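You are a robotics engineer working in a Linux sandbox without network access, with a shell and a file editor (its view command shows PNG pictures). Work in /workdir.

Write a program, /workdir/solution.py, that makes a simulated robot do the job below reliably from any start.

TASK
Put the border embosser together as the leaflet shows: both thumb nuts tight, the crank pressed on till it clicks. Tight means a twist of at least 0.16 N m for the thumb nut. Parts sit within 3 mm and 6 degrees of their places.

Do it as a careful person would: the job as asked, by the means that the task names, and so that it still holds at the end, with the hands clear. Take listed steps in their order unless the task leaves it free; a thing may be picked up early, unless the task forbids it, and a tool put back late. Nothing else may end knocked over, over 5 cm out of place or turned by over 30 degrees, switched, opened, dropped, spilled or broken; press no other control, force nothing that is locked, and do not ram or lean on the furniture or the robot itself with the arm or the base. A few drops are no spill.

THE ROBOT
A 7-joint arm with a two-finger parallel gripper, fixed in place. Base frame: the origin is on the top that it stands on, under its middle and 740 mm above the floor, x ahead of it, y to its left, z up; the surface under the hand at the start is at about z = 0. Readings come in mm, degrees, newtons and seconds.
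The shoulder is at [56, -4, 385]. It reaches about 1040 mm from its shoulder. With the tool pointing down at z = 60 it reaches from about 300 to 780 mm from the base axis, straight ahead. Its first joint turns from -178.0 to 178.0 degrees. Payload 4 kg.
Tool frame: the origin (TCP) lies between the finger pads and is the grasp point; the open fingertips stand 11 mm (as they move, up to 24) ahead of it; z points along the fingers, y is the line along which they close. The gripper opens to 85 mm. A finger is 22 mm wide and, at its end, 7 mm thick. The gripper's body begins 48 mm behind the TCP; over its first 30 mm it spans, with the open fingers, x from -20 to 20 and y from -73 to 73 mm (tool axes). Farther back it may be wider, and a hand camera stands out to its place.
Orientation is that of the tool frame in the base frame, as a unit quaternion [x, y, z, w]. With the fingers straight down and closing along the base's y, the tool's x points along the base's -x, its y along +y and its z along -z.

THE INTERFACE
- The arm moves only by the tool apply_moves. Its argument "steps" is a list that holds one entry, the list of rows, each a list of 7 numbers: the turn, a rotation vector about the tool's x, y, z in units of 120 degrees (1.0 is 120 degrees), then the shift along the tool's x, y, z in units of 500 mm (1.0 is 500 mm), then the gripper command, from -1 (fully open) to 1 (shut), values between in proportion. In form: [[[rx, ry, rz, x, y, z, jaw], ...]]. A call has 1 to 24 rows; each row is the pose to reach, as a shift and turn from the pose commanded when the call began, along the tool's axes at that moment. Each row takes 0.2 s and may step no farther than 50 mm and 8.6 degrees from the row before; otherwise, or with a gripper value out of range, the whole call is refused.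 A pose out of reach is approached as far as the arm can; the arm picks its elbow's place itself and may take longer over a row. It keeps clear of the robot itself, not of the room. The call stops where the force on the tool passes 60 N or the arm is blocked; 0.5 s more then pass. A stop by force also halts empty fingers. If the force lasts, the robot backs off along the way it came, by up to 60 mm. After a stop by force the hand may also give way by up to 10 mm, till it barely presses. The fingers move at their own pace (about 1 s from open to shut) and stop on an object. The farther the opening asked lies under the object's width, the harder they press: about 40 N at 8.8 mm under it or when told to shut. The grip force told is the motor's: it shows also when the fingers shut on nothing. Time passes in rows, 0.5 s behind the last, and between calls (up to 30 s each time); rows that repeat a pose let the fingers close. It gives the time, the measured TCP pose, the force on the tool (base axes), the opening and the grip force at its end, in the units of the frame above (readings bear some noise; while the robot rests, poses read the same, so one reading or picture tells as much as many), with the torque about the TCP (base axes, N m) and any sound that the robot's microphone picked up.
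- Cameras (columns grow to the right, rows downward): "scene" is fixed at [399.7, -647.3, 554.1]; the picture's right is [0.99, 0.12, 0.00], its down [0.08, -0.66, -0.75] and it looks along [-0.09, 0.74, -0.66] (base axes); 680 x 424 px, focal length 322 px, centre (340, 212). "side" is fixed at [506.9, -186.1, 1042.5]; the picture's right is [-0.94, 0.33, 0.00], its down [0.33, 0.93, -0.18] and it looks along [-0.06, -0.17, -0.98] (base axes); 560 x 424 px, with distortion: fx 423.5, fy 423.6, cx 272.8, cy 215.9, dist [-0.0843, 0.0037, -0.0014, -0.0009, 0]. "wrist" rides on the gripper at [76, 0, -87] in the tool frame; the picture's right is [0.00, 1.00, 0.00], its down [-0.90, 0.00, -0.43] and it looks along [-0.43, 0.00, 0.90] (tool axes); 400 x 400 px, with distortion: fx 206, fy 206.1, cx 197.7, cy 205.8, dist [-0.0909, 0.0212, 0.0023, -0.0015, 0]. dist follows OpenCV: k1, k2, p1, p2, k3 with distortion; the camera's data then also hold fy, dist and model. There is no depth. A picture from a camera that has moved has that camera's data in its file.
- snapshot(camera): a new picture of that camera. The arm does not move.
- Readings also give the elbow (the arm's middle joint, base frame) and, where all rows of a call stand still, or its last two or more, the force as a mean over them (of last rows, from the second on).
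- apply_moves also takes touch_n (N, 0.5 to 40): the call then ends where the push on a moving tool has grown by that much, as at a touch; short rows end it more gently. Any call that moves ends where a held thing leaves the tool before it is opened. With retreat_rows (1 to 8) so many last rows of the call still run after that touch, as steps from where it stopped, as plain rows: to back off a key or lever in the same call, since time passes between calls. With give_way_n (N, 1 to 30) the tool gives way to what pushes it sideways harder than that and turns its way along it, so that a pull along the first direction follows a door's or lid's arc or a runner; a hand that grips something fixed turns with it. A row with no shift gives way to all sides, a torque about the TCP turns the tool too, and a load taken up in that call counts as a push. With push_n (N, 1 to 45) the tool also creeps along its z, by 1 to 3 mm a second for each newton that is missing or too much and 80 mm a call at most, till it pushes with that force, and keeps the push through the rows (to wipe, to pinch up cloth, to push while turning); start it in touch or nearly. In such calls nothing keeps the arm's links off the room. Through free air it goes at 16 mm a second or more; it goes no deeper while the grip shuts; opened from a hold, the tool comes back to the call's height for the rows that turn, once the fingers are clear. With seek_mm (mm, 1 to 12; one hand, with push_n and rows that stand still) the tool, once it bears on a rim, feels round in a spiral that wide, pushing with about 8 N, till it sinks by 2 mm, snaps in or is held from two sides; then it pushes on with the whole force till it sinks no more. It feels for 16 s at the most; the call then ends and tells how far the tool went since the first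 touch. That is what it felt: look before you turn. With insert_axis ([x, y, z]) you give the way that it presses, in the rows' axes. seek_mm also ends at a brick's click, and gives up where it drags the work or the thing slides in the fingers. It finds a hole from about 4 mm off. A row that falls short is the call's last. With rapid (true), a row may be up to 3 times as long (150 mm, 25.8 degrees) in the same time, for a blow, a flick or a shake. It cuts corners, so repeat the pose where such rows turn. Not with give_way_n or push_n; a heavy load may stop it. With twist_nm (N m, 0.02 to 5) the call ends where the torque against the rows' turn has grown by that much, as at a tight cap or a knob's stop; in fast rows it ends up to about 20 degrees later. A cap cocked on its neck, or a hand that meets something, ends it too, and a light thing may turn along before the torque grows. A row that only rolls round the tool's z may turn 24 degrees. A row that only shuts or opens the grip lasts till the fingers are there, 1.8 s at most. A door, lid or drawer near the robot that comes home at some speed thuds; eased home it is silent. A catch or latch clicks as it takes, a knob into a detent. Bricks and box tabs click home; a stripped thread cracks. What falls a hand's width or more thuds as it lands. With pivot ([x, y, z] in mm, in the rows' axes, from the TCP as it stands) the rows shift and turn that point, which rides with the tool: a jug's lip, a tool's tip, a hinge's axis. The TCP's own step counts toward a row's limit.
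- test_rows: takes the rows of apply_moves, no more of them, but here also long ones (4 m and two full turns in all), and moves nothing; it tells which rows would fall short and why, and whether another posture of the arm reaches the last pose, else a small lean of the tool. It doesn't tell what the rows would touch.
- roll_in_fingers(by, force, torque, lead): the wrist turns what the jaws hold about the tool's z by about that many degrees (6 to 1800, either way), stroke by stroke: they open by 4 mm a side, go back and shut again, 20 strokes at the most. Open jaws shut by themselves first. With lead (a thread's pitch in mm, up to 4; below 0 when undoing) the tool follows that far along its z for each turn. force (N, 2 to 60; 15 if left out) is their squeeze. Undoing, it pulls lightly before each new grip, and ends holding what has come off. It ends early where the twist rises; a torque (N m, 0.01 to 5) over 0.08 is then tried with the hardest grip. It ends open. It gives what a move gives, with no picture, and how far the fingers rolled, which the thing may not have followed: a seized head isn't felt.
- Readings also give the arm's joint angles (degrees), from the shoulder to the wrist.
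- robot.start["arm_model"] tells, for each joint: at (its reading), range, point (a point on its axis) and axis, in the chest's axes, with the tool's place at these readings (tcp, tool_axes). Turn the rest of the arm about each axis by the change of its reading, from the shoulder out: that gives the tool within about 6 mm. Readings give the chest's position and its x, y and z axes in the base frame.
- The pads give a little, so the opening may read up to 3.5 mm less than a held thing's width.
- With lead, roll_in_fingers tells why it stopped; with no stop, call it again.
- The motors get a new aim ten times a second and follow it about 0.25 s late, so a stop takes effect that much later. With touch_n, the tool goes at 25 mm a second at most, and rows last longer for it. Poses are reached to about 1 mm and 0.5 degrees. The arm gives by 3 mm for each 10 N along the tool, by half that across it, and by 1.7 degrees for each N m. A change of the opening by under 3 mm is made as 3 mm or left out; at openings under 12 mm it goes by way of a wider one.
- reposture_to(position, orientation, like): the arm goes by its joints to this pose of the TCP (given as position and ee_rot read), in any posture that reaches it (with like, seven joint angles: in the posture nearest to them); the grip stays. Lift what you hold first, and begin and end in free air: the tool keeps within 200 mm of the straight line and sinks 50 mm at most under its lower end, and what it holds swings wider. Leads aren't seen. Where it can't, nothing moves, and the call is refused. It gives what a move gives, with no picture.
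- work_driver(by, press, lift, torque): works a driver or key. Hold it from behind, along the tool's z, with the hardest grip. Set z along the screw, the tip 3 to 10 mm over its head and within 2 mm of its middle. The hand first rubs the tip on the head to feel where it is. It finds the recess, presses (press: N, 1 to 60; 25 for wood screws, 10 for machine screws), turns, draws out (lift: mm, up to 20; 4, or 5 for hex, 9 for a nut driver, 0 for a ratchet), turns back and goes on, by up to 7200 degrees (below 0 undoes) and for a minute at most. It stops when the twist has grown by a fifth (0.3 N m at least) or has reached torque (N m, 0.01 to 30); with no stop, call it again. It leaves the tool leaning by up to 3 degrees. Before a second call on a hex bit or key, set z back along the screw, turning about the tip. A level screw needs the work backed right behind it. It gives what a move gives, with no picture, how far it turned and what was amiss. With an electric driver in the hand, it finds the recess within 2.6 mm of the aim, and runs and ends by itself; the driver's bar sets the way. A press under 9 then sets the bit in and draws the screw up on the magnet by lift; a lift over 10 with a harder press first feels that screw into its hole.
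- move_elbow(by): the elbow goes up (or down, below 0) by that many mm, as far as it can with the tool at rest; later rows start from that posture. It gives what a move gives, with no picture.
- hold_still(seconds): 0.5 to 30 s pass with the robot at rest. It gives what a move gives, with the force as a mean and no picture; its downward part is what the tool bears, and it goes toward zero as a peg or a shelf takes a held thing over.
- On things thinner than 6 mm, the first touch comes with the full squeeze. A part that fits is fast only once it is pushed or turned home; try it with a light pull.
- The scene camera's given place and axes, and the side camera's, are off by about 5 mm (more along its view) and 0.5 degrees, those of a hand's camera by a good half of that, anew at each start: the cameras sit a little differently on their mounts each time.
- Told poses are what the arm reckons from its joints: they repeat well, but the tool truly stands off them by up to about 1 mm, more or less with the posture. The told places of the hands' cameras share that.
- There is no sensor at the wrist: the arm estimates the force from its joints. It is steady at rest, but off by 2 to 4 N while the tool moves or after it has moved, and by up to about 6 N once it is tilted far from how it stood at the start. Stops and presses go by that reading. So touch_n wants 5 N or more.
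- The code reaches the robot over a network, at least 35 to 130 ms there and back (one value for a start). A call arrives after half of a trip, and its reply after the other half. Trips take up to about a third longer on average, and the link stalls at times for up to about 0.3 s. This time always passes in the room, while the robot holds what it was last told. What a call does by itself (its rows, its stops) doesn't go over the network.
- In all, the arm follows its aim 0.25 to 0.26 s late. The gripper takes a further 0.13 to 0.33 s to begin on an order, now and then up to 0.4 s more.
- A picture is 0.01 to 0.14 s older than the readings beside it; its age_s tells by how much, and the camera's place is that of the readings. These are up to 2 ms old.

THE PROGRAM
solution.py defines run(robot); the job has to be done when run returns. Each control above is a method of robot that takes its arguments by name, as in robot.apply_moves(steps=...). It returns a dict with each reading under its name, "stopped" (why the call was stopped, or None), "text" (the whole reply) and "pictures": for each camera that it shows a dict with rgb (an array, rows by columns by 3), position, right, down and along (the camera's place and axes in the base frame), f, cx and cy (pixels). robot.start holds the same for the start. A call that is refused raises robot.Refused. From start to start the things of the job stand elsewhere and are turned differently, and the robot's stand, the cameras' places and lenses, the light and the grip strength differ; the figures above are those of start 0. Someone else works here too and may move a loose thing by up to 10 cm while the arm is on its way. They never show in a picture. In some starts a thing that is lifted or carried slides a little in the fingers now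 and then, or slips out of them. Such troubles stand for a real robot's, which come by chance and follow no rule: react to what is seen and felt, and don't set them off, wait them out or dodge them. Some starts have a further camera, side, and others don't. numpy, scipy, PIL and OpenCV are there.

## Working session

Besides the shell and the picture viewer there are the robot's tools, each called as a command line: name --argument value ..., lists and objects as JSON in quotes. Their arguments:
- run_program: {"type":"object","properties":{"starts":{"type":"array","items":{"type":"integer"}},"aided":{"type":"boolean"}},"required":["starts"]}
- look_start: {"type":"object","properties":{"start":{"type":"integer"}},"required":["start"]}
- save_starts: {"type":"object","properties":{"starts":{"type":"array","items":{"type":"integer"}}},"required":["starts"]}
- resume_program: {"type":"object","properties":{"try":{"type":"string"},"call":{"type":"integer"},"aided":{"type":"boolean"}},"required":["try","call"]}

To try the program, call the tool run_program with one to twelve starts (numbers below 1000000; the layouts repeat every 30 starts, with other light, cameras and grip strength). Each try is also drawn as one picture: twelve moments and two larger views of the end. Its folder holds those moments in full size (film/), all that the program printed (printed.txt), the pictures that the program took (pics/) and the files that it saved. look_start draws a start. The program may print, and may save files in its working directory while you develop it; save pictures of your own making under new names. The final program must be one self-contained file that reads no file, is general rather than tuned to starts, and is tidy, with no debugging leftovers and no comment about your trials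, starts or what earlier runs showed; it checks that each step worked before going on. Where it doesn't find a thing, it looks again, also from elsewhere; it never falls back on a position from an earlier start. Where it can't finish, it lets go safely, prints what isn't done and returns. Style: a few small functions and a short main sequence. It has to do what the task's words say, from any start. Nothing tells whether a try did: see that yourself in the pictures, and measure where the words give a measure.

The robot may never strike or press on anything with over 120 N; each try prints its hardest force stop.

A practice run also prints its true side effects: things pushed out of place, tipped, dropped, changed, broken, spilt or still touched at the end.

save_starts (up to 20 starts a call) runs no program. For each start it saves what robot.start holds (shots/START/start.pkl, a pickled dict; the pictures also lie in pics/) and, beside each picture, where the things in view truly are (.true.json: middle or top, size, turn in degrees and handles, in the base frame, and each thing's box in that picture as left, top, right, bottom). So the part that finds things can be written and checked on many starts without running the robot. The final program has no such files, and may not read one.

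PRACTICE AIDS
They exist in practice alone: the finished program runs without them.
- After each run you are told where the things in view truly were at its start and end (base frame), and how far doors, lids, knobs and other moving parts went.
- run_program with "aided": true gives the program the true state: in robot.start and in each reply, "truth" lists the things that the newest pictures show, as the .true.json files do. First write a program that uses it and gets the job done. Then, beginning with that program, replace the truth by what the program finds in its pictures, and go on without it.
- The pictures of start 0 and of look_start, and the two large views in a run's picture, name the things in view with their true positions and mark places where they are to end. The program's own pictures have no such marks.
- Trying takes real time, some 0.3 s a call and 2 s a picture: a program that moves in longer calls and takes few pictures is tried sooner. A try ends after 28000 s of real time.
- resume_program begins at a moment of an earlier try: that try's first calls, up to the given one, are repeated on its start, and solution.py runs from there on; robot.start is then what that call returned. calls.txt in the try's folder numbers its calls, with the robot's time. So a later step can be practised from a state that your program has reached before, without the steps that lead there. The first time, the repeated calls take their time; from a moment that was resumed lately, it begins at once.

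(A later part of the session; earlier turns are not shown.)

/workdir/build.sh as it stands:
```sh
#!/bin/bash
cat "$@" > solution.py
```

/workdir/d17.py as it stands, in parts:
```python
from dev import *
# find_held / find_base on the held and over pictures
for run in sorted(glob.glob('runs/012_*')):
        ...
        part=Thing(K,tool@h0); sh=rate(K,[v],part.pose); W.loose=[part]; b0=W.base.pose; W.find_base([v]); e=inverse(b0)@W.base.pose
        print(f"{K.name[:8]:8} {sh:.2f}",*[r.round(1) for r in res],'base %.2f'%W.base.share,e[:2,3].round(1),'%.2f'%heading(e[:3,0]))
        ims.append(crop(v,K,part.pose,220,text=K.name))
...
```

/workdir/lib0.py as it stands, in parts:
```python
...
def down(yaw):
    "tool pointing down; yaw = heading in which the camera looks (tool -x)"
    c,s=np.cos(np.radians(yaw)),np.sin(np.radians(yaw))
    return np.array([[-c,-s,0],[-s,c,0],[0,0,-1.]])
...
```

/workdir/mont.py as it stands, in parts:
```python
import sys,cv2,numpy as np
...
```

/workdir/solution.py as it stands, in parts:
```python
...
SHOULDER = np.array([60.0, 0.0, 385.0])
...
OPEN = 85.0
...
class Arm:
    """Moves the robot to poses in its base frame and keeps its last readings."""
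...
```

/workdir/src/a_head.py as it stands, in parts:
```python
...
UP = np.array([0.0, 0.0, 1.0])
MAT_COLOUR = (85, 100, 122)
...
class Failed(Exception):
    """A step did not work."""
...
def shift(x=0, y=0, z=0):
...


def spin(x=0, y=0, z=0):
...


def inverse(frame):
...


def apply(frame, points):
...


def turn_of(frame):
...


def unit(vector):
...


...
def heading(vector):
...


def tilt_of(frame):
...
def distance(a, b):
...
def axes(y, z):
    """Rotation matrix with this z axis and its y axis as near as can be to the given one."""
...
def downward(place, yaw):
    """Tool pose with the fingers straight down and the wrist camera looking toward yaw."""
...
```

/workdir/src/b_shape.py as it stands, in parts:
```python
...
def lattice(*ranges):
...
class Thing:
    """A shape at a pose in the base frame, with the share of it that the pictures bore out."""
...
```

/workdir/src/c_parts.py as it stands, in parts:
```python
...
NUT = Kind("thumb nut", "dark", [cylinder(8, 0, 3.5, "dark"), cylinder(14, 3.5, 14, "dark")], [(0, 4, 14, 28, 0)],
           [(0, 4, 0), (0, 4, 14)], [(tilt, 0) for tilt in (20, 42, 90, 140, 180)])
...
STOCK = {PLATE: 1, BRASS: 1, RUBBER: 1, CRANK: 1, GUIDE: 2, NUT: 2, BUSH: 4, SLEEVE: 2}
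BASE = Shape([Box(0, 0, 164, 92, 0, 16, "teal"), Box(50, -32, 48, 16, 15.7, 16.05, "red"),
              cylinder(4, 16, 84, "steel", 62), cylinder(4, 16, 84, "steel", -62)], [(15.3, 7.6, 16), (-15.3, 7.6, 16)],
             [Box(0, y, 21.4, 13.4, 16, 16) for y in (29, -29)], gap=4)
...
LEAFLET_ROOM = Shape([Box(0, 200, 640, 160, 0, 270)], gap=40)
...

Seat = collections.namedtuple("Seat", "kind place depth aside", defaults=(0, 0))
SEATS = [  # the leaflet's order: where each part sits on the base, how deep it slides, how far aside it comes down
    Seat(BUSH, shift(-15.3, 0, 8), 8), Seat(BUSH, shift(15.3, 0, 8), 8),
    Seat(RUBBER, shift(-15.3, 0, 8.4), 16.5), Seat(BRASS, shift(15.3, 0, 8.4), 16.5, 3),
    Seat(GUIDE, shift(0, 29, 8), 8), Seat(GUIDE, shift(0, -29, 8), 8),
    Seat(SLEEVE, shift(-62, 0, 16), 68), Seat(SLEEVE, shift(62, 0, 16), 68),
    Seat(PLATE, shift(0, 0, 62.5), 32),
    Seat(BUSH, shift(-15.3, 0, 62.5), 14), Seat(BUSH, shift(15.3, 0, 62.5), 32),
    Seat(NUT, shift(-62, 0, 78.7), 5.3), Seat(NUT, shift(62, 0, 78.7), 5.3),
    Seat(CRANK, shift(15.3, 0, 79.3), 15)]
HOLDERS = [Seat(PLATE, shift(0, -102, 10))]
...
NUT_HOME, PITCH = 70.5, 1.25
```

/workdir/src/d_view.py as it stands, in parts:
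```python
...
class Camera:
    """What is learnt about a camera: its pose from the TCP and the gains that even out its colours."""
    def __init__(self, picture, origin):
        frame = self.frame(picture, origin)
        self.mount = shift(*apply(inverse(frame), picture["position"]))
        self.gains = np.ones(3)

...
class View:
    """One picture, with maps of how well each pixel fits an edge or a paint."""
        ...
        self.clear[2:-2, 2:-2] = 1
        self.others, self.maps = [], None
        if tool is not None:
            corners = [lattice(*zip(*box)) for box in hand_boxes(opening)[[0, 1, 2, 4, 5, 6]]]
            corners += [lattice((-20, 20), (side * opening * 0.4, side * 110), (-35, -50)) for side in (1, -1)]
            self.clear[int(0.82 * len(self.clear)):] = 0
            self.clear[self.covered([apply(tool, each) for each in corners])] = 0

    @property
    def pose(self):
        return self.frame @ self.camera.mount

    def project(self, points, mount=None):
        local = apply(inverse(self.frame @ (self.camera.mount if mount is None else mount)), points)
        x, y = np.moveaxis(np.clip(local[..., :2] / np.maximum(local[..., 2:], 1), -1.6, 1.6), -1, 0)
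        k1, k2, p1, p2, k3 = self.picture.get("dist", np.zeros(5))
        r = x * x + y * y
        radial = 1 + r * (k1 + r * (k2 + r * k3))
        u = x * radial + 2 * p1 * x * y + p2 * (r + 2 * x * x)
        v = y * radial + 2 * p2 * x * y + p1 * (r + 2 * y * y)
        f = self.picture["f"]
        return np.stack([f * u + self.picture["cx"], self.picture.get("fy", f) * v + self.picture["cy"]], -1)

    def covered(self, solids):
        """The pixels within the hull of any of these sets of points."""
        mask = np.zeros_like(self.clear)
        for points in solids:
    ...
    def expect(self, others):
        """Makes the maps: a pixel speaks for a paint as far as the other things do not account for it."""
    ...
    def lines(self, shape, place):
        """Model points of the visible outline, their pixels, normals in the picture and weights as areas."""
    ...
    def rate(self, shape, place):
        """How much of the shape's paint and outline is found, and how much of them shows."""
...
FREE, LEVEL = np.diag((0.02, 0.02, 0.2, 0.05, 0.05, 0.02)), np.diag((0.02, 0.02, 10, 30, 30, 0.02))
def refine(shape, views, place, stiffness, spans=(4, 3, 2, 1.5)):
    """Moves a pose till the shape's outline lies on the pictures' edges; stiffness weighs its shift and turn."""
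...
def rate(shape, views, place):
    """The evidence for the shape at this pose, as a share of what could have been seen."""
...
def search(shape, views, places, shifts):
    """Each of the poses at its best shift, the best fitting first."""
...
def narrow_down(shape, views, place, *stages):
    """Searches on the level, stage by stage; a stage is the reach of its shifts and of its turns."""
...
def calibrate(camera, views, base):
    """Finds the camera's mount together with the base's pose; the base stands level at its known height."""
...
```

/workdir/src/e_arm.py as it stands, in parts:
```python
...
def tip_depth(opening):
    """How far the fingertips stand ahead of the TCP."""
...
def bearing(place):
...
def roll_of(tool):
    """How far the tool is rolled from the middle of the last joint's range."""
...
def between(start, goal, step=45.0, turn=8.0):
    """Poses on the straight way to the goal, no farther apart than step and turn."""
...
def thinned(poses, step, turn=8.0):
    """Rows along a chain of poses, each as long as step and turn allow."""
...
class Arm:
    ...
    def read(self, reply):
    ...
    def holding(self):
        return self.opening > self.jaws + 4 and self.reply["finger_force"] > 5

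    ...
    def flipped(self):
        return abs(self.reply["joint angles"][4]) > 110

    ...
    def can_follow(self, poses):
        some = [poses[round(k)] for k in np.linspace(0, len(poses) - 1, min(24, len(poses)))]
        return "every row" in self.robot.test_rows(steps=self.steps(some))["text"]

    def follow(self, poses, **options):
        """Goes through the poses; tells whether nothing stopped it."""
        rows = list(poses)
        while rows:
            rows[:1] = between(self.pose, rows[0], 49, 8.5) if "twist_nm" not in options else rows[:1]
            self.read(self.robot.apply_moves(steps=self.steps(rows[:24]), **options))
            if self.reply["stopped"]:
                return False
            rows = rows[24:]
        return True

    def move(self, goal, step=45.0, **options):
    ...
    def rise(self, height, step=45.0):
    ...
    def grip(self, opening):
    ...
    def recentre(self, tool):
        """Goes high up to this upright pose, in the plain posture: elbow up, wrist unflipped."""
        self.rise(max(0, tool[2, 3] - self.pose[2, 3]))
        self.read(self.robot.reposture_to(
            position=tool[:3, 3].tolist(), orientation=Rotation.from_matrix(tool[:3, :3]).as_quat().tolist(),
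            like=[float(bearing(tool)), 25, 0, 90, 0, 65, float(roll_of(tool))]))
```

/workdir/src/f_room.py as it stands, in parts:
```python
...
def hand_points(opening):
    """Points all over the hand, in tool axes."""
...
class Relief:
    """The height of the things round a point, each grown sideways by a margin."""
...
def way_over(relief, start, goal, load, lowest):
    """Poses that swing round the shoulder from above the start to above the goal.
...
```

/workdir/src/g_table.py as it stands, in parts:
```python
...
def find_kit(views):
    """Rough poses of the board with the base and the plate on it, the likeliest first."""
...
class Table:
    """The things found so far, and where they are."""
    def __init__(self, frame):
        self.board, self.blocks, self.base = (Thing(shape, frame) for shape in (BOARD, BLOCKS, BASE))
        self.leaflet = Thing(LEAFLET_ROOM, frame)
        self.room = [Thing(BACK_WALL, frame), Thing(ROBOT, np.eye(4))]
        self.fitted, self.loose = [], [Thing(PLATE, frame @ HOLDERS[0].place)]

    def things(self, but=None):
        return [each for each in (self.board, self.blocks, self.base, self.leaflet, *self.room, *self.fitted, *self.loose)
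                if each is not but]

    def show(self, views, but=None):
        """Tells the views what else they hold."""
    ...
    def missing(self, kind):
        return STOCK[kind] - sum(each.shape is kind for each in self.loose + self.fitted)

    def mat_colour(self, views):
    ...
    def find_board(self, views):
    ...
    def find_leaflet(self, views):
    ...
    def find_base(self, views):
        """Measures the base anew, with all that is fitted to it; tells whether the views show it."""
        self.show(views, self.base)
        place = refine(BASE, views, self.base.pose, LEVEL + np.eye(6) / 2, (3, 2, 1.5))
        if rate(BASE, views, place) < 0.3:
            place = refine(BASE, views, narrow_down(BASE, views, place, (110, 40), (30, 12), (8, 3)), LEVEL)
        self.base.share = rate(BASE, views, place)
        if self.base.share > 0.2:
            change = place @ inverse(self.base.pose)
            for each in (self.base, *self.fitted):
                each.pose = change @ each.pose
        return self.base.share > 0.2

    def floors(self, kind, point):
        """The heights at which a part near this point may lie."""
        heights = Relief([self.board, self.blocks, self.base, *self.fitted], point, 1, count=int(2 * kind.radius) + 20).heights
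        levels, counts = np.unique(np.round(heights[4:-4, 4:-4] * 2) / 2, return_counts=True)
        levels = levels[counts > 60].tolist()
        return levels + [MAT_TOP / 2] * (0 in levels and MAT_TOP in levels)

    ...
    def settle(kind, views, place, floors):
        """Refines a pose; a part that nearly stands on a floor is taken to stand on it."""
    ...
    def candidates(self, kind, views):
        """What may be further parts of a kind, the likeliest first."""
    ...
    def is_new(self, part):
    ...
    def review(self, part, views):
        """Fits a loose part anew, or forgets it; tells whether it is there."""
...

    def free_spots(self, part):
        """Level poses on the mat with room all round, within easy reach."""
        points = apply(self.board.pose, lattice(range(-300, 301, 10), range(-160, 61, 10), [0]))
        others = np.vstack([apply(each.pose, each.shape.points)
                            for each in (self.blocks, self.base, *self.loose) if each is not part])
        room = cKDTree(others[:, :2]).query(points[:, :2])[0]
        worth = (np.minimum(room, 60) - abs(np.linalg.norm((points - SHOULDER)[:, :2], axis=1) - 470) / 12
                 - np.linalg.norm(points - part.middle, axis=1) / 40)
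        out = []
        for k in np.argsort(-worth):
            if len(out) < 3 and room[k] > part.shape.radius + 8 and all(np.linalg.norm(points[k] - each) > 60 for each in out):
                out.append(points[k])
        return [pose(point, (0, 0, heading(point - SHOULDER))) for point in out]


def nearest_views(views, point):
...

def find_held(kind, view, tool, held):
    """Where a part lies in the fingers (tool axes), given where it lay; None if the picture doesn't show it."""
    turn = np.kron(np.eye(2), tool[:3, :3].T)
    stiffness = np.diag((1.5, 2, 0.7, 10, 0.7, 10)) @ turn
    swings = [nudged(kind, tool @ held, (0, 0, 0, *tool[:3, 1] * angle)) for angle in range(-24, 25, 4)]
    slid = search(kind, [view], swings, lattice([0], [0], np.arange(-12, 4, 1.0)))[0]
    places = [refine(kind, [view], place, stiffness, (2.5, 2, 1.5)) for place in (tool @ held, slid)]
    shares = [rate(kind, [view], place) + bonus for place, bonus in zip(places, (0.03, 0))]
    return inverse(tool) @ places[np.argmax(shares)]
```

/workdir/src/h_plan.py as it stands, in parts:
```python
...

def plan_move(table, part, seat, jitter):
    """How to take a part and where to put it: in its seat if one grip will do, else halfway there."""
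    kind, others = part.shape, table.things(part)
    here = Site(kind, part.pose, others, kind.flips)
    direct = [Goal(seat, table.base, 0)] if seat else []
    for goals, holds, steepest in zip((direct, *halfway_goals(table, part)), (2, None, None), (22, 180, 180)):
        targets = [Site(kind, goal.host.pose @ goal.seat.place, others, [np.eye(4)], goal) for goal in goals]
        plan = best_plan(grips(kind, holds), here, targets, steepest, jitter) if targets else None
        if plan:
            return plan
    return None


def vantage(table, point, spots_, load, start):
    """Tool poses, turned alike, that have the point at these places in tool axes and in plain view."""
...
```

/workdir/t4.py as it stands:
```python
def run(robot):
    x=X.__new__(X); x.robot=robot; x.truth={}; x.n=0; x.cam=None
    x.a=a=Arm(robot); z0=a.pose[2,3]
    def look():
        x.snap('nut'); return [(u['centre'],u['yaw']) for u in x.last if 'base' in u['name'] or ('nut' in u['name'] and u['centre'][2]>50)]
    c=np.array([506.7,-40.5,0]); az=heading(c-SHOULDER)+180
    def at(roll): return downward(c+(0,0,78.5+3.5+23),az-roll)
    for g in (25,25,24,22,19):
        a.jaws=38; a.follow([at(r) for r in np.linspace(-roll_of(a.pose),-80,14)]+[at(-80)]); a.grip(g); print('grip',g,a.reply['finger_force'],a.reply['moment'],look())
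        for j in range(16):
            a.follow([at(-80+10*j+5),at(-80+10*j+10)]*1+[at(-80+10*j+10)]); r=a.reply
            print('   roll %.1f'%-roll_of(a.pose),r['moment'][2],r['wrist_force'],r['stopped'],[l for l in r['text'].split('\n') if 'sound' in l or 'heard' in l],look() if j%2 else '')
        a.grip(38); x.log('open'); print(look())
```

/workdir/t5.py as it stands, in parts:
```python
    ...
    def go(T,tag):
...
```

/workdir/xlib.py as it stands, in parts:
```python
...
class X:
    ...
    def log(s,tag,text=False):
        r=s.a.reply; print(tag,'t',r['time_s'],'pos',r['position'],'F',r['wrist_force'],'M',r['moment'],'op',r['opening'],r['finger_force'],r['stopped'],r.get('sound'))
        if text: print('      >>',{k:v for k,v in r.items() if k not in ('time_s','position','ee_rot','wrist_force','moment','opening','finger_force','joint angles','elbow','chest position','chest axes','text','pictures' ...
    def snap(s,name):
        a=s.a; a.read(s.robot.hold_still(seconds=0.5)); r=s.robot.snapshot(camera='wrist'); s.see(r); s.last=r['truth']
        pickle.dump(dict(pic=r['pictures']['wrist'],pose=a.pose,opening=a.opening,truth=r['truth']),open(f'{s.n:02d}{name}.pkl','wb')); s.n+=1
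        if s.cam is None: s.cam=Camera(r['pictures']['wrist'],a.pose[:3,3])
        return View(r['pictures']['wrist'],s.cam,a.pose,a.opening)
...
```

```bash
cd /workdir && python3 - <<'E'
p='src/g_table.py'; s=open(p).read()
a=s.index('def find_held')
s=s[:a]+'''def find_held(kind, view, tool, held):
    """Where a part lies in the fingers (tool axes), given where it lay; it may have slid down."""
    stiffness = np.diag((1.5, 2, 0.7, 10, 1.5, 10)) @ np.kron(np.eye(2), tool[:3, :3].T)
    slid = search(kind, [view], [tool @ held], lattice([0], [0], np.arange(-12, 4, 1.0)))[0]
    places = [refine(kind, [view], place, stiffness, (2.5, 2, 1.5)) for place in (tool @ held, slid)]
    shares = [rate(kind, [view], place) + bonus for place, bonus in zip(places, (0.03, 0))]
    return inverse(tool) @ places[np.argmax(shares)]


'''
s=s.replace("self.fitted, self.loose = [], [Thing","self.fitted, self.loose = {}, [Thing")
s=s.replace("""        return [each for each in (self.board, self.blocks, self.base, self.leaflet, *self.room, *self.fitted, *self.loose)
                if each is not but]
""","""        return [each for each in (self.board, self.blocks, self.base, self.leaflet, *self.room, *self.parts) if each is not but]
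""")
s=s.replace("""    def things(self, but=None):""","""    @property
    def parts(self):
        return [*self.fitted.values(), *self.loose]

    @property
    def park(self):
        \"\"\"A tool pose high over the kit.\"\"\"
        out = (self.board.middle - SHOULDER) * (1, 1, 0)
        return downward(SHOULDER + unit(out) * np.clip(np.linalg.norm(out), 400, 560) - 45 * UP, heading(-out))

    def things(self, but=None):""")
s=s.replace("for each in self.loose + self.fitted","for each in self.parts").replace("(self.base, *self.fitted)","(self.base, *self.fitted.values())").replace("self.base, *self.fitted]","self.base, *self.fitted.values()]")
s=s.replace("""    def free_spots(""","""    def is_gone(self, part, views):
        \"\"\"Whether the views show the part's place well, and little of the part in it.\"\"\"
        for view in views:
            view.expect(self.things(part))
        place = refine(part.shape, views, part.pose, LEVEL + np.eye(6), (2, 1.5))
        found, shown = sum(view.rate(part.shape, place) for view in views)
        return shown > 800 and found < 0.12 * shown

    def sits(self, part, place, views, play=0.0):
        \"\"\"Whether the part is at this place, or above it by no more than play.\"\"\"
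        self.show(views, part)
        kind, seated = part.shape, Thing(part.shape, place)
        starts = [shift(z=lift) @ place for lift in np.arange(0, play + 1, 3)]
        fits = [refine(kind, views, start, LEVEL * 0.1 + FREE, (3, 2, 1.5)) for start in starts]
        part.share, part.pose = max(((rate(kind, views, each), each) for each in fits), key=lambda each: each[0])
        off = part.middle - seated.middle
        return part.share > 0.22 and np.linalg.norm(off[:2]) < 2.5 and -2.5 < off[2] < 2.5 + play

    def free_spots(""")
open(p,'w').write(s)
p='src/c_parts.py'; s=open(p).read()
s=s.replace('"Seat", "kind place depth aside", defaults=(0, 0))','"Seat", "kind place depth aside play", defaults=(0, 0, 0))')
s=s.replace("shift(-62, 0, 78.7), 5.3)","shift(-62, 0, 78.7), 5.3, play=6)").replace("shift(62, 0, 78.7), 5.3)","shift(62, 0, 78.7), 5.3, play=6)").replace("79.3), 15)","79.3), 15, play=9)")
open(p,'w').write(s)
E
cat > src/i_work.py <<'E'
# ---------------------------------------------------------------- looking and handling

FAR, NEAR = [(-50, 0, 190)], [(-20, -45, 110), (-20, 45, 110)]  # where a thing is kept, in tool axes, to look at it


class Worker:
    """The arm with its wrist camera, and what it knows of the table."""

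    def __init__(self, robot):
        self.robot, self.arm = robot, Arm(robot)
        self.camera = Camera(robot.start["pictures"]["wrist"], self.arm.pose[:3, 3])
        self.table, self.chance = None, np.random.default_rng(0)

    def look(self):
        self.arm.settle()
        return View(self.robot.snapshot(camera="wrist")["pictures"]["wrist"], self.camera, self.arm.pose, self.arm.opening)

    def travel(self, goal, part=None, held=None):
        """Goes over all things to the goal, or to as far above it as they require."""
        arm = self.arm
        load = hand_points(round(max(arm.jaws, arm.opening)))
        if part:
            load = np.vstack([load, apply(held, part.shape.points)])
        relief = Relief(self.table.things(part), self.table.board.middle, 15, 4, 500)
        for last_try in (False, True):
            way = way_over(relief, arm.pose, goal, load, CARRY if part else CRUISE)
            rows = between(arm.pose, way[0]) + [way[0]] + thinned(way, 45) + [way[-1]]
            if not arm.flipped and arm.can_follow(rows):
                break
            if last_try:
                raise Failed("a place is out of reach")
            arm.recentre(self.table.park)
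        if not arm.follow(rows):
            raise Failed("the arm was stopped on its way")

    def look_at(self, point, spots_):
        self.arm.jaws = OPEN
        tools = vantage(self.table, point, spots_, hand_points(OPEN), self.arm.pose)
        views = []
        for tool in sorted(tools, key=lambda each: distance(each, self.arm.pose)):
            self.travel(tool)
            views.append(self.look())
        return views

    def find_table(self):
        """Finds the kit in the start's pictures, or else in new ones, and checks it from above."""
        views = [View(each, Camera(each, each["position"])) for each in self.robot.start["pictures"].values()]
        over = self.arm.pose[:3, 3] * (1, 1, 0) + 380 * UP
        for roll in (0, 120, -120, None):
            for frame in find_kit(views)[:2]:
                self.table = Table(frame)
                self.arm.recentre(self.table.park)
                view = self.look()
                self.table.show([view], self.table.base)
                self.table = Table(narrow_down(BASE, [view], frame, (50, 12), (12, 4)))
                self.camera.gains = MAT_COLOUR / self.table.mat_colour([view])
                if self.table.find_base([self.look()]):
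                    return
            if roll is not None:
                self.arm.recentre(downward(over, heading(SHOULDER - over) - roll))
                views = [self.look()]
        raise Failed("the kit was not found")

    def learn_camera(self):
        """Looks at the base from four sides to learn how the wrist camera sits and sees colours."""
        base, views = self.table.base.pose, []
        for roll, pitch, place in ((100, 0, (-60, -25, 117)), (0, 12, (0, 30, 150)), (0, 0, (0, -70, 117)), (-100, 0, (60, -25, 117))):
            self.travel(downward(apply(base, place), bearing(base) + 180 - roll) @ spin(y=pitch))
            views.append(self.look())
        self.table = Table(calibrate(self.camera, views, base))
        self.camera.gains = MAT_COLOUR / self.table.mat_colour(views)

    def survey(self):
        """Pictures of the whole board and the table round it, each time from a little elsewhere."""
        points = lattice((-120, 90), range(-360, 361, 180), [0])[:, [1, 0, 2]][[0, 1, 2, 3, 4, 9, 8, 7, 6, 5]]
        points[:, :2] += self.chance.uniform(-30, 30, 2)
        return [view for point in apply(self.table.board.pose, points) for view in self.look_at(point, FAR)]

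    def take_stock(self):
        """Forgets the parts that are gone and looks for all that are missing."""
        table, views = self.table, self.survey()
        if table.leaflet.shape is LEAFLET_ROOM:
            table.find_leaflet(views)
            table.find_board(views)
        table.find_base(nearest_views(views, table.base.middle + 45 * UP))
        table.loose = [part for part in table.loose if not table.is_gone(part, nearest_views(views, part.middle))]
        doubtful = []
        for kind in STOCK:
            for part in table.candidates(kind, views) if table.missing(kind) else ():
                if table.missing(kind) and table.is_new(part):
                    (table.loose if part.share > 0.42 else doubtful).append(part)
        tried = []
        for part in sorted(doubtful, key=lambda each: -each.share):
            if table.missing(part.shape) and table.is_new(part) and all(
                    np.linalg.norm(part.middle - middle) > 13 or kind is not part.shape for kind, middle in tried):
                tried.append((part.shape, part.middle))
                table.loose.append(part)
                self.inspect(part)

    def inspect(self, part):
        """Measures a loose part and its neighbours from close by; tells whether it is there."""
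        views = self.look_at(part.middle, NEAR)
        for other in list(self.table.loose):
            if other is not part and np.linalg.norm(other.middle - part.middle) < 45 + other.shape.radius:
                self.table.show(views, other)
                if len(nearest_views(views, other.middle)) == 2:
                    self.table.review(other, views)
        return self.table.review(part, views)

    def locate(self, kind):
        """A loose part of this kind, measured from close by."""
        for _ in range(4):
            for part in sorted(self.table.loose, key=lambda each: tilt_of(each.pose) / 100 - each.share):
                if part.shape is kind and part in self.table.loose and self.inspect(part):
                    return part
            self.take_stock()
        raise Failed(f"no {kind.name} was found")

    def pick(self, part, plan):
        """Grips the part; returns its pose in tool axes."""
        arm, kind = self.arm, part.shape
        part.pose = part.pose @ plan.pick.turn
        self.travel(part.pose @ plan.grip)
        view = self.look()
        if self.table.is_gone(part, [view]):
            raise Failed(f"the {kind.name} is no longer there")
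        part.pose = refine(kind, [view], part.pose, LEVEL + np.eye(6) * 2, (2, 1.5))
        tool = part.pose @ plan.grip
        arm.jaws = plan.width + 2 * plan.pick.gap
        arm.follow([shift(z=arm.pose[2, 3] - tool[2, 3]) @ tool] * 3)
        arm.follow(between(arm.pose, tool, 10) + [tool], touch_n=8)
        if distance(arm.pose, tool) > 2.5:
            raise Failed(f"the fingers met something above the {kind.name}")
        arm.grip(plan.width - 9)
        if abs(arm.opening - plan.width + 0.7) > 2.5:
            raise Failed(f"the fingers did not close on the {kind.name}")
        held = inverse(plan.grip)
        return shift(*(inverse(arm.pose) @ part.pose - held)[:3, 3] * (1, 0, 1)) @ held

    def put(self, part, held, stance):
        """Carries the held part to the stance's goal and lowers it home."""
        arm, (seat, host, _) = self.arm, stance.goal
        aim = lambda: host.pose @ seat.place @ stance.turn @ inverse(held)
        aside = shift(*host.pose[:3, 0] * seat.aside)
        hover = aside @ shift(z=seat.depth + 8 + 25 * bool(seat.aside))
        self.travel(hover @ aim(), part, held)
        for _ in range(3):
            if not arm.follow(between(arm.pose, hover @ aim(), 10), touch_n=8) or not arm.holding:
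                raise Failed(f"the {part.shape.name} did not get to its place")
            view = self.look()
            self.table.show([view], part)
            held = find_held(part.shape, view, arm.pose, held)
            part.pose = arm.pose @ held
            if host is self.table.base:
                self.table.find_base([view])
            if self.lower(aim(), seat, aside):
                part.pose = arm.pose @ held
                return
            arm.move(shift(z=seat.depth + 4) @ aim(), 8)
        raise Failed(f"the {part.shape.name} did not go in")

    def lower(self, tool, seat, aside):
        """Lowers the tool till it touches, and feels for the hole if that is too early; tells whether it got there."""
        arm, mouth = self.arm, shift(z=seat.depth + 4) @ tool
        above = lambda: arm.pose[2, 3] - tool[2, 3]
        rows = between(arm.pose, aside @ mouth, 6) + [aside @ mouth, mouth, mouth] + between(mouth, shift(z=-3) @ tool, 4)
        arm.follow(rows, touch_n=7)
        if seat.depth and above() > 2 and arm.holding:
            arm.follow([arm.pose] * 3, push_n=12, seek_mm=4, insert_axis=(-arm.pose[2, :3]).tolist())
        return arm.holding and above() < 2 + seat.play + 6 * (not seat.depth)

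    def let_go(self, opening):
        """Opens the fingers where they are and draws them straight up."""
        arm = self.arm
        arm.grip(max(opening, arm.opening))
        arm.move(shift(z=max(45, 125 - arm.pose[2, 3])) @ arm.pose, 12)
        arm.jaws = OPEN

    def move_part(self, part, plan):
        """Takes the part to the plan's goal; if it will not go there, it is put back."""
        gap = plan.pick.gap
        try:
            held = self.pick(part, plan)
            source = self.arm.pose
            try:
                self.arm.rise(12, 6)
                self.put(part, held, plan.put)
                gap = plan.put.gap
            except Failed:
                if self.arm.holding:
                    self.travel(source, part, held)
                    self.arm.move(source, 6, touch_n=7)
                part.pose = self.arm.pose @ held
                raise
        finally:
            self.let_go(plan.width + 2 * gap)

    def confirm(self, part, place, play=0):
        """Looks whether the part sits at this place on the base; fitted parts that are gone are struck off."""
        table = self.table
        views = self.look_at(apply(table.base.pose @ place, part.shape.middle), NEAR)
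        table.find_base(views)
        table.fitted = {number: each for number, each in table.fitted.items() if each is part or not table.is_gone(each, views)}
        return table.sits(part, table.base.pose @ place, views, play)


E
cat > src/j_job.py <<'E'
# ---------------------------------------------------------------- the job

def fill_seat(worker, number):
    """Brings a part into this seat, by way of other places where it needs a new grip."""
    table, seat = worker.table, SEATS[number]
    trouble = None
    for _ in range(10):
        try:
            part = worker.locate(seat.kind)
            plan = plan_move(table, part, seat, lambda: worker.chance.uniform(0, 1.5) if trouble else 0)
            if not plan:
                raise Failed(f"there is no way to take the {seat.kind.name}")
            worker.move_part(part, plan)
            if plan.put.goal.seat is seat and worker.confirm(part, seat.place, seat.play):
                part.pose = table.base.pose @ seat.place
                table.loose.remove(part)
                table.fitted[number] = part
                return
        except Failed as error:
            trouble = error
    raise Failed(f"the {seat.kind.name} is not in its place ({trouble})")


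def twist_stroke(arm, centre, drop):
    """Grips the nut, turns it till it stops or the wrist is at its end, and lets go. Returns the twist reached."""
    def at(roll):
        return downward(centre - UP * drop * (roll + 130) / 260, heading(SHOULDER - centre) - roll)
    arm.jaws = 38
    arm.follow([at(-130) @ spin(z=roll) for roll in np.linspace(-roll_of(arm.pose) + 130, 0, 14)] + [at(-130)], twist_nm=5)
    arm.grip(19)
    if abs(arm.opening - 27.5) > 2.5:
        raise Failed("the thumb nut is not on its stud")
    arm.follow([at(roll) for roll in np.linspace(-130, 130, 15)[1:]], twist_nm=0.4)
    arm.settle()
    loaded = arm.reply["moment"][2]
    arm.grip(38)
    return loaded - arm.reply["moment"][2]


def tighten(worker, number):
    table, arm = worker.table, worker.arm
    nut, home = table.fitted[number], shift(SEATS[number].place[0, 3], 0, NUT_HOME)
    for _ in range(3):
        centre = apply(table.base.pose @ home, (0, 0, 4.5 + tip_depth(28)))
        worker.travel(downward(centre, heading(SHOULDER - centre)))
        arm.jaws = 38
        try:
            arm.move(downward(centre, heading(SHOULDER - centre)), 10, touch_n=8)
            tight = any(twist_stroke(arm, centre, PITCH * 260 / 360) > 0.22 for _ in range(14))
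        finally:
            worker.let_go(38)
        if worker.confirm(nut, home) and tight:
            return
    raise Failed("a thumb nut is not tight")


def press_crank(worker, number):
    pass


def run(robot):
    worker = Worker(robot)
    try:
        worker.find_table()
        worker.learn_camera()
        worker.take_stock()
        for number, seat in enumerate(SEATS):
            fill_seat(worker, number)
            if seat.kind is NUT:
                tighten(worker, number)
        press_crank(worker, len(SEATS) - 1)
    except (Failed, robot.Refused) as error:
        print("Not done:", error)
E
cat > hooks.py <<'E'


# ================= development hooks
import builtins,pickle,time,traceback,os
np.set_printoptions(precision=1,suppress=True,linewidth=220)
def log(*a): builtins.print(*a,file=open('log.txt','a'))
class G: calls=0; truth=[]; w=None; t=0; pics=0; last=None
NAMES={n:v for n,v in list(globals().items()) if isinstance(v,Shape)}
def nm(shape): return next(n for n,v in NAMES.items() if v is shape)
class Spy:
    def __init__(s,r): s.r=r; s.start=r.start; s.Refused=r.Refused
    def __getattr__(s,n):
        def f(**k):
            G.calls+=1
            try: r=getattr(s.r,n)(**k)
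            except s.Refused as e: log(f'  #{G.calls} REFUSED',n,e); raise
            G.t=r.get('time_s',G.t)
            if n=='snapshot': G.truth=r.get('truth',[])
            ex={a:b for a,b in r.items() if a not in ('time_s','position','ee_rot','wrist_force','moment','opening','finger_force','joint angles','elbow','chest position','chest axes','text','pictures','truth','stopped','mean force') and 'joints allow' not in a and 'stopped in' not in a}
            if n=='test_rows':
                if 'every row' not in r['text']: log(f'  #{G.calls} test:',r['text'][:200].replace('\n',' '))
            elif n!='snapshot' and (ex or n=='reposture_to' or r.get('stopped') and 'as much as was asked' not in r['stopped']): log(f'  #{G.calls}',n,{a:b for a,b in k.items() if a in('touch_n','push_n','twist_nm')},(r.get('stopped') or '')[:90],ex,'F',r.get('wrist_force'))
            return r
        return f
def tru(part):
    key={'BRASS':'brass','RUBBER':'rubber'}.get(nm(part.shape),nm(part.shape).lower())
    c=[t for t in G.truth if key in t['name']]
    if not c: return ''
    t=min(c,key=lambda t:np.linalg.norm(t['centre']-part.middle)); return f" [err {part.middle-t['centre']} t{t['tilt']}]"
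def desc(p): return f"{nm(p.shape)} {apply(inverse(G.w.table.base.pose),p.middle)} t{tilt_of(p.pose):.0f} s{p.share:.2f}"+tru(p)
def state():
    w=G.w; t=w.table; f=lambda x:(nm(x.shape),x.pose,x.share)
    return dict(mount=w.camera.mount,gains=w.camera.gains,jaws=w.arm.jaws,calls=G.calls,table=t and dict(board=f(t.board),blocks=f(t.blocks),base=f(t.base),leaflet=f(t.leaflet),loose=[f(p) for p in t.loose],fitted={k:f(p) for k,p in t.fitted.items()}))
def restore(d):
    f=lambda x:Thing(NAMES[x[0]],x[1],x[2]); d=d['table']; t=Table(d['board'][1])
    t.board,t.blocks,t.base,t.leaflet=(f(d[k]) for k in('board','blocks','base','leaflet')); t.loose=[f(x) for x in d['loose']]; t.fitted={k:f(x) for k,x in d['fitted'].items()}; return t
def hook(owner,name,after=None,before=None):
    old=owner[name] if isinstance(owner,dict) else getattr(owner,name)
    def new(*a,**k):
        if before: before(*a,**k)
        try: r=old(*a,**k)
        except Failed as e:
            if not getattr(e,'seen',0): log(f'  #{G.calls} FAILED in {name}: {e}; pos',G.w.arm.pose[:3,3],'op',G.w.arm.opening); e.seen=1
            raise
        if after: after(r,*a,**k)
        return r
    if isinstance(owner,dict): owner[name]=new
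    else: setattr(owner,name,new)
def saw(v,w):
    v.n=G.calls; pickle.dump(dict(pic={**v.picture,'rgb':cv2.imencode('.png',v.picture['rgb'])[1]},pose=w.arm.pose,opening=w.arm.opening,truth=G.truth,state=state()),open(f'v{G.calls:04d}.pk','wb'))
def mark(tag):
    def f(w,n=''): pickle.dump(state(),open(f's{G.calls:04d}.pk','wb')); log(f'#{G.calls} t{G.t:.0f} cpu{time.process_time():.0f} == {tag} {n}')
    return f
def planned(pl,table,part,seat,j):
    if not pl: return log('  no plan')
    g=pl.put.goal; log(f"  plan {'seat' if g.host is table.base else 'stage %s t%.0f'%(g.seat.place[:3,3],tilt_of(g.seat.place))} cost {pl.cost:.1f} w{pl.width} tip {apply(pl.grip,(0,0,tip_depth(pl.width)))} lean {180-tilt_of(part.pose@pl.pick.turn@pl.grip):.0f}/{180-tilt_of(g.seat.place@pl.put.turn@pl.grip):.0f} gaps {pl.pick.gap}/{pl.put.gap}")
gl=globals()
hook(Worker,'look',saw)
for n in ('travel','put','move_part','locate','find_table'): hook(Worker,n)
hook(Worker,'learn_camera',lambda r,w:log('  base',w.table.base.pose[:3,3],'%.1f'%heading(w.table.base.pose[:3,0]),'mount',w.camera.mount[:3,3],turn_of(w.camera.mount),'gains',w.camera.gains.round(2).tolist()))
hook(Worker,'take_stock',lambda r,w:log('  stock:',*[desc(p).split(' [err')[0]+';' for p in w.table.loose],'MISSING',[k.name for k in STOCK if w.table.missing(k)],'leaflet',(inverse(w.table.board.pose)@w.table.leaflet.pose)[:3,3]),mark('stock'))
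hook(Table,'review',lambda r,t,p,v:log(f'  #{G.calls} review',desc(p),'' if r else 'REJECTED'))
hook(Table,'is_gone',lambda r,t,p,v:r and log(f'  #{G.calls} GONE',desc(p)))
hook(Table,'sits',lambda r,t,p,place,v,play=0:log(f'  #{G.calls} sits',r,p.middle-apply(place,p.shape.middle),'s%.2f'%p.share,tru(Thing(p.shape,place)),'base %.2f'%t.base.share))
hook(Worker,'pick',lambda r,w,p,pl:log(f'  #{G.calls} picked off',(r-inverse(pl.grip))[:3,3],'op',w.arm.opening,w.arm.reply['finger_force']))
hook(gl,'find_held',lambda r,k,v,tool,h:log(f'  #{G.calls} held change',(r-h)[:3,3],'%.1f'%turn_of(r@inverse(h))[1],tru(Thing(k,tool@r))))
hook(Worker,'lower',lambda r,w,tool,seat,aside:log(f'  #{G.calls} lower',r,w.arm.pose[:3,3]-tool[:3,3]))
hook(gl,'plan_move',planned)
hook(gl,'twist_stroke',lambda r,arm,*a:log(f'  #{G.calls} stroke twist {r:.2f} roll {roll_of(arm.pose):.0f}'))
for n in ('fill_seat','tighten','press_crank'): hook(gl,n,None,mark(n))
_init=Worker.__init__
def init(s,robot): _init(s,robot); G.w=s
Worker.__init__=init
def print(*a): log(*a); builtins.print(*a)
_run=run
def run(robot):
    try: _run(Spy(robot))
    except Exception: log(traceback.format_exc())
    log(f'#{G.calls} t{G.t:.0f} cpu{time.process_time():.0f} end')
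E
./build.sh src/[a-w]_*.py hooks.py && python3 -c "import solution"
```

```text
(no output)
```

run_program --starts '[0,22]' --aided true

```text
start 0: the program ran to its end; ended at 102 s after 72 calls; force stops 0; side effects: none; picture: runs/017_start0/film.png
truly, at the start (base frame, mm): bronze bush middle [141.0, -310.0, 16.0], turned -147.0 degrees; bronze bush middle [607.0, -410.0, 16.0], turned -167.0 degrees; bronze bush middle [445.0, -409.0, 16.0], turned -147.0 degrees; bronze bush middle [639.0, -341.0, 16.0], turned -96.0 degrees; brass pattern roller middle [272.0, -204.0, 51.0], turned -15.0 degrees; rubber roller middle [623.0, -160.0, 42.0], turned 50.0 degrees; strip guide middle [220.0, -190.0, 34.0], turned -20.0 degrees; spacer sleeve middle [225.0, -270.0, 31.0], turned 0.0 degrees; strip guide middle [730.0, -190.0, 34.0], turned 20.0 degrees; spacer sleeve middle [725.0, -270.0, 31.0], turned 0.0 degrees; bridge plate middle [475.0, -332.0, 22.0], turned 0.0 degrees; thumb nut middle [360.0, -312.0, 15.0], turned 50.0 degrees; thumb nut middle [789.0, -374.0, 15.0], turned 32.0 degrees; hand crank middle [208.0, -322.0, 17.0], turned -3.0 degrees; embosser base middle [475.0, -230.0, 50.0], turned 0.0 degrees; border embosser board middle [475.0, -280.0, 13.0], turned 0.0 degrees
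truly, at the end (base frame, mm): bronze bush middle [141.0, -310.0, 16.0], turned -147.0 degrees; bronze bush middle [607.0, -410.0, 16.0], turned -167.0 degrees; bronze bush middle [445.0, -409.0, 16.0], turned -147.0 degrees; bronze bush middle [639.0, -341.0, 16.0], turned -96.0 degrees; brass pattern roller middle [272.0, -204.0, 51.0], turned -15.0 degrees; rubber roller middle [623.0, -160.0, 42.0], turned 50.0 degrees; strip guide middle [220.0, -190.0, 34.0], turned -20.0 degrees; spacer sleeve middle [225.0, -270.0, 31.0], turned 0.0 degrees; strip guide middle [730.0, -190.0, 34.0], turned 20.0 degrees; spacer sleeve middle [725.0, -270.0, 31.0], turned 0.0 degrees; bridge plate middle [475.0, -332.0, 22.0], turned 0.0 degrees; thumb nut middle [360.0, -312.0, 15.0], turned 50.0 degrees; thumb nut middle [789.0, -374.0, 15.0], turned 32.0 degrees; hand crank middle [208.0, -322.0, 17.0], turned -3.0 degrees; embosser base middle [475.0, -230.0, 50.0], turned 0.0 degrees; border embosser board middle [475.0, -280.0, 13.0], turned 0.0 degrees

start 22: the program ran to its end; ended at 96 s after 70 calls; force stops 0; side effects: none; picture: runs/017_start22/film.png
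truly, at the start (base frame, mm): bronze bush middle [641.0, -232.0, 16.0], turned 46.0 degrees; bronze bush middle [324.0, 270.0, 16.0], turned -84.0 degrees; bronze bush middle [560.0, -78.0, 16.0], turned 51.0 degrees; bronze bush middle [286.0, 299.0, 16.0], turned -81.0 degrees; brass pattern roller middle [410.0, -62.0, 51.0], turned -165.0 degrees; rubber roller middle [370.0, 74.0, 42.0], turned 140.0 degrees; strip guide middle [615.0, -205.0, 34.0], turned 115.0 degrees; spacer sleeve middle [668.0, -145.0, 31.0], turned 135.0 degrees; strip guide middle [255.0, 156.0, 34.0], turned 155.0 degrees; spacer sleeve middle [315.0, 209.0, 31.0], turned 135.0 degrees; bridge plate middle [535.0, 76.0, 22.0], turned 135.0 degrees; thumb nut middle [724.0, -65.0, 15.0], turned -81.0 degrees; thumb nut middle [604.0, 132.0, 15.0], turned -140.0 degrees; hand crank middle [655.0, 70.0, 17.0], turned 145.0 degrees
truly, at the end (base frame, mm): bronze bush middle [641.0, -232.0, 16.0], turned 46.0 degrees; bronze bush middle [324.0, 270.0, 16.0], turned -84.0 degrees; bronze bush middle [560.0, -78.0, 16.0], turned 51.0 degrees; bronze bush middle [286.0, 299.0, 16.0], turned -81.0 degrees; brass pattern roller middle [410.0, -62.0, 51.0], turned -165.0 degrees; rubber roller middle [370.0, 74.0, 42.0], turned 140.0 degrees; strip guide middle [615.0, -205.0, 34.0], turned 115.0 degrees; spacer sleeve middle [668.0, -145.0, 31.0], turned 135.0 degrees; strip guide middle [255.0, 156.0, 34.0], turned 155.0 degrees; spacer sleeve middle [315.0, 209.0, 31.0], turned 135.0 degrees; bridge plate middle [535.0, 76.0, 22.0], turned 135.0 degrees; thumb nut middle [724.0, -65.0, 15.0], turned -81.0 degrees; thumb nut middle [604.0, 132.0, 15.0], turned -140.0 degrees; hand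 crank middle [655.0, 70.0, 17.0], turned 145.0 degrees; border embosser leaflet middle [348.0, -245.0, 133.0], turned 143.0 degrees; embosser base middle [463.0, 4.0, 50.0], turned 135.0 degrees
```

```bash
cd /workdir && cat runs/017_start0/log.txt; tail -12 runs/017_start22/log.txt
```

```text
  #2 reposture_to {}  {} F [-1.2, 0.7, -1.5]
  base [ 474.6 -230.4    8. ] -0.4 mount [   2.5  -29.5 -113.2] [ 0.4 -0.2  0.5] gains [0.99, 1.0, 0.95]
#22 t32 cpu3 == stock 
  #23 test: would fall short: row 18, 19, 20, 21, 22, 23, 24 (row 18: joint 6, 7 at its end (1 is at the shoulder); short by 6.0 mm and 73.0 degrees; another posture of the arm reaches the last pose)
  #25 reposture_to {}  {} F [-1.8, 1.0, -2.7]
  #39 test: would fall short: row 22, 23, 24 (row 22: joint 7 at its end (1 is at the shoulder); short by 3.0 mm and 48.0 degrees; another posture of the arm reaches the last pose)
  #41 reposture_to {}  {} F [0.4, 0.6, -2.2]
  #46 test: would fall short: row 19, 20, 21, 22, 23, 24 (row 19: joint 7 at its end (1 is at the shoulder); short by 1.0 mm and 82.0 degrees; another posture of the arm reaches the last pose)
  #48 reposture_to {}  {} F [-0.3, 0.2, -0.8]
Traceback (most recent call last):
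  File "solution.py", line 1459, in run
    try: _run(Spy(robot))
         ~~~~^^^^^^^^^^^^
  File "solution.py", line 1375, in run
    worker.take_stock()
    ~~~~~~~~~~~~~~~~~^^
  File "solution.py", line 1423, in new
    try: r=old(*a,**k)
           ~~~^^^^^^^^
  File "solution.py", line 1189, in take_stock
    table.loose = [part for part in table.loose if not table.is_gone(part, nearest_views(views, part.middle))]
                                                       ~~~~~~~~~~~~~^^^^^^^^^^^^^^^^^^^^^^^^^^^^^^^^^^^^^^^^^
  File "solution.py", line 1423, in new
    try: r=old(*a,**k)
           ~~~^^^^^^^^
  File "solution.py", line 937, in is_gone
    place = refine(part.shape, views, part.pose, LEVEL + np.eye(6), (2, 1.5))
  File "solution.py", line 527, in refine
    place = nudged(shape, place, robust_step(misfit, 6, np.concatenate([m[3] for m in matches]), span / 4))
                                                        ~~~~~~~~~~~~~~^^^^^^^^^^^^^^^^^^^^^^^^^
ValueError: need at least one array to concatenate

#72 t102 cpu7 end
                                                       ~~~~~~~~~~~~~^^^^^^^^^^^^^^^^^^^^^^^^^^^^^^^^^^^^^^^^^
  File "solution.py", line 1423, in new
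    try: r=old(*a,**k)
           ~~~^^^^^^^^
  File "solution.py", line 937, in is_gone
    place = refine(part.shape, views, part.pose, LEVEL + np.eye(6), (2, 1.5))
  File "solution.py", line 527, in refine
    place = nudged(shape, place, robust_step(misfit, 6, np.concatenate([m[3] for m in matches]), span / 4))
                                                        ~~~~~~~~~~~~~~^^^^^^^^^^^^^^^^^^^^^^^^^
ValueError: need at least one array to concatenate

#70 t96 cpu7 end
```

```bash
cd /workdir && cat >> dev.py <<'E'
NAMES={n:v for n,v in list(globals().items()) if isinstance(v,Shape)}
def nm(shape): return next(n for n,v in NAMES.items() if v is shape)
def restore(d):
    f=lambda x:Thing(NAMES[x[0]],x[1],x[2]); d=d['table']; t=Table(d['board'][1])
    t.board,t.blocks,t.base,t.leaflet=(f(d[k]) for k in('board','blocks','base','leaflet')); t.loose=[f(x) for x in d['loose']]; t.fitted={k:f(x) for k,x in d['fitted'].items()}; return t
def vload(f,cam=None):
    d=load(f); pic={**d['pic'],'rgb':cv2.imdecode(d['pic']['rgb'],1)}
    if cam is None: cam=Camera(pic,d['pose'][:3,3]); cam.mount=d['state']['mount']; cam.gains=d['state']['gains']
    v=View(pic,cam,d['pose'],d['opening']); v.d=d; v.tool=d['pose']; v.n=int(f[-7:-3]); return v
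def views_of(run,a=0,b=99999): return [vload(f) for f in sorted(glob.glob(run+'/v*.pk')) if a<=int(f[-7:-3])<=b]
def sheet(V,cols=4,size=400,things=None,out='v/a.png'):
    ims=[]
    for v in V:
        im=cv2.resize(v.picture['rgb'][...,::-1],(size,size),interpolation=cv2.INTER_CUBIC)
        for t in (things or []):
            if apply(inverse(v.pose),t.middle)[2]>20:
                for q in v.lines(t.shape,t.pose)[1]: cv2.circle(im,tuple(np.round((q+.5)*size/400).astype(int)),0,(0,255,0),-1)
        cv2.putText(im,str(v.n),(3,14),0,.5,(0,255,255)); ims.append(im)
    ims+=[ims[0]*0]*(-len(ims)%cols); cv2.imwrite(out,np.vstack([np.hstack(ims[k:k+cols]) for k in range(0,len(ims),cols)]))
E
cat > d18.py <<'E'
from dev import *
V=views_of('runs/017_start0')
for v in V: print(v.n,v.tool[:3,3],'r %.0f lean %.0f roll %.0f'%(np.hypot(*(v.tool[:2,3]-SHOULDER[:2])),180-tilt_of(v.tool),roll_of(v.tool)))
sheet(V[6:],5,320)
E
python3 d18.py
```

```text
4 [ 470.1 -283.   339.8] r 498 lean 0 roll -0
6 [ 470.1 -283.   339.8] r 498 lean 0 roll -0
10 [ 415.2 -254.1  124.7] r 437 lean 0 roll -93
14 [ 475.8 -199.5  262.2] r 461 lean 12 roll -4
18 [ 475.7 -299.4  125.8] r 512 lean 0 roll 7
22 [ 535.  -254.3  124.7] r 539 lean 0 roll 99
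29 [  72.2 -370.3  198.7] r 371 lean 0 roll -82
34 [ 350.9 -359.9  197.7] r 463 lean 0 roll 55
38 [ 473.  -413.5  197.7] r 584 lean 0 roll -56
45 [ 663.1 -314.9  199. ] r 680 lean 0 roll 116
52 [ 717.3 -356.2  160.1] r 748 lean 30 roll -116
56 [ 809.8 -194.5  216. ] r 775 lean 15 roll -57
60 [ 677.9 -203.5  197.7] r 651 lean 0 roll -56
64 [ 491.1 -203.4  198.5] r 477 lean 0 roll -55
68 [ 327.2 -197.2  197.7] r 332 lean 0 roll -26
72 [ 181.1 -225.4  180.4] r 256 lean 15 roll 26
```

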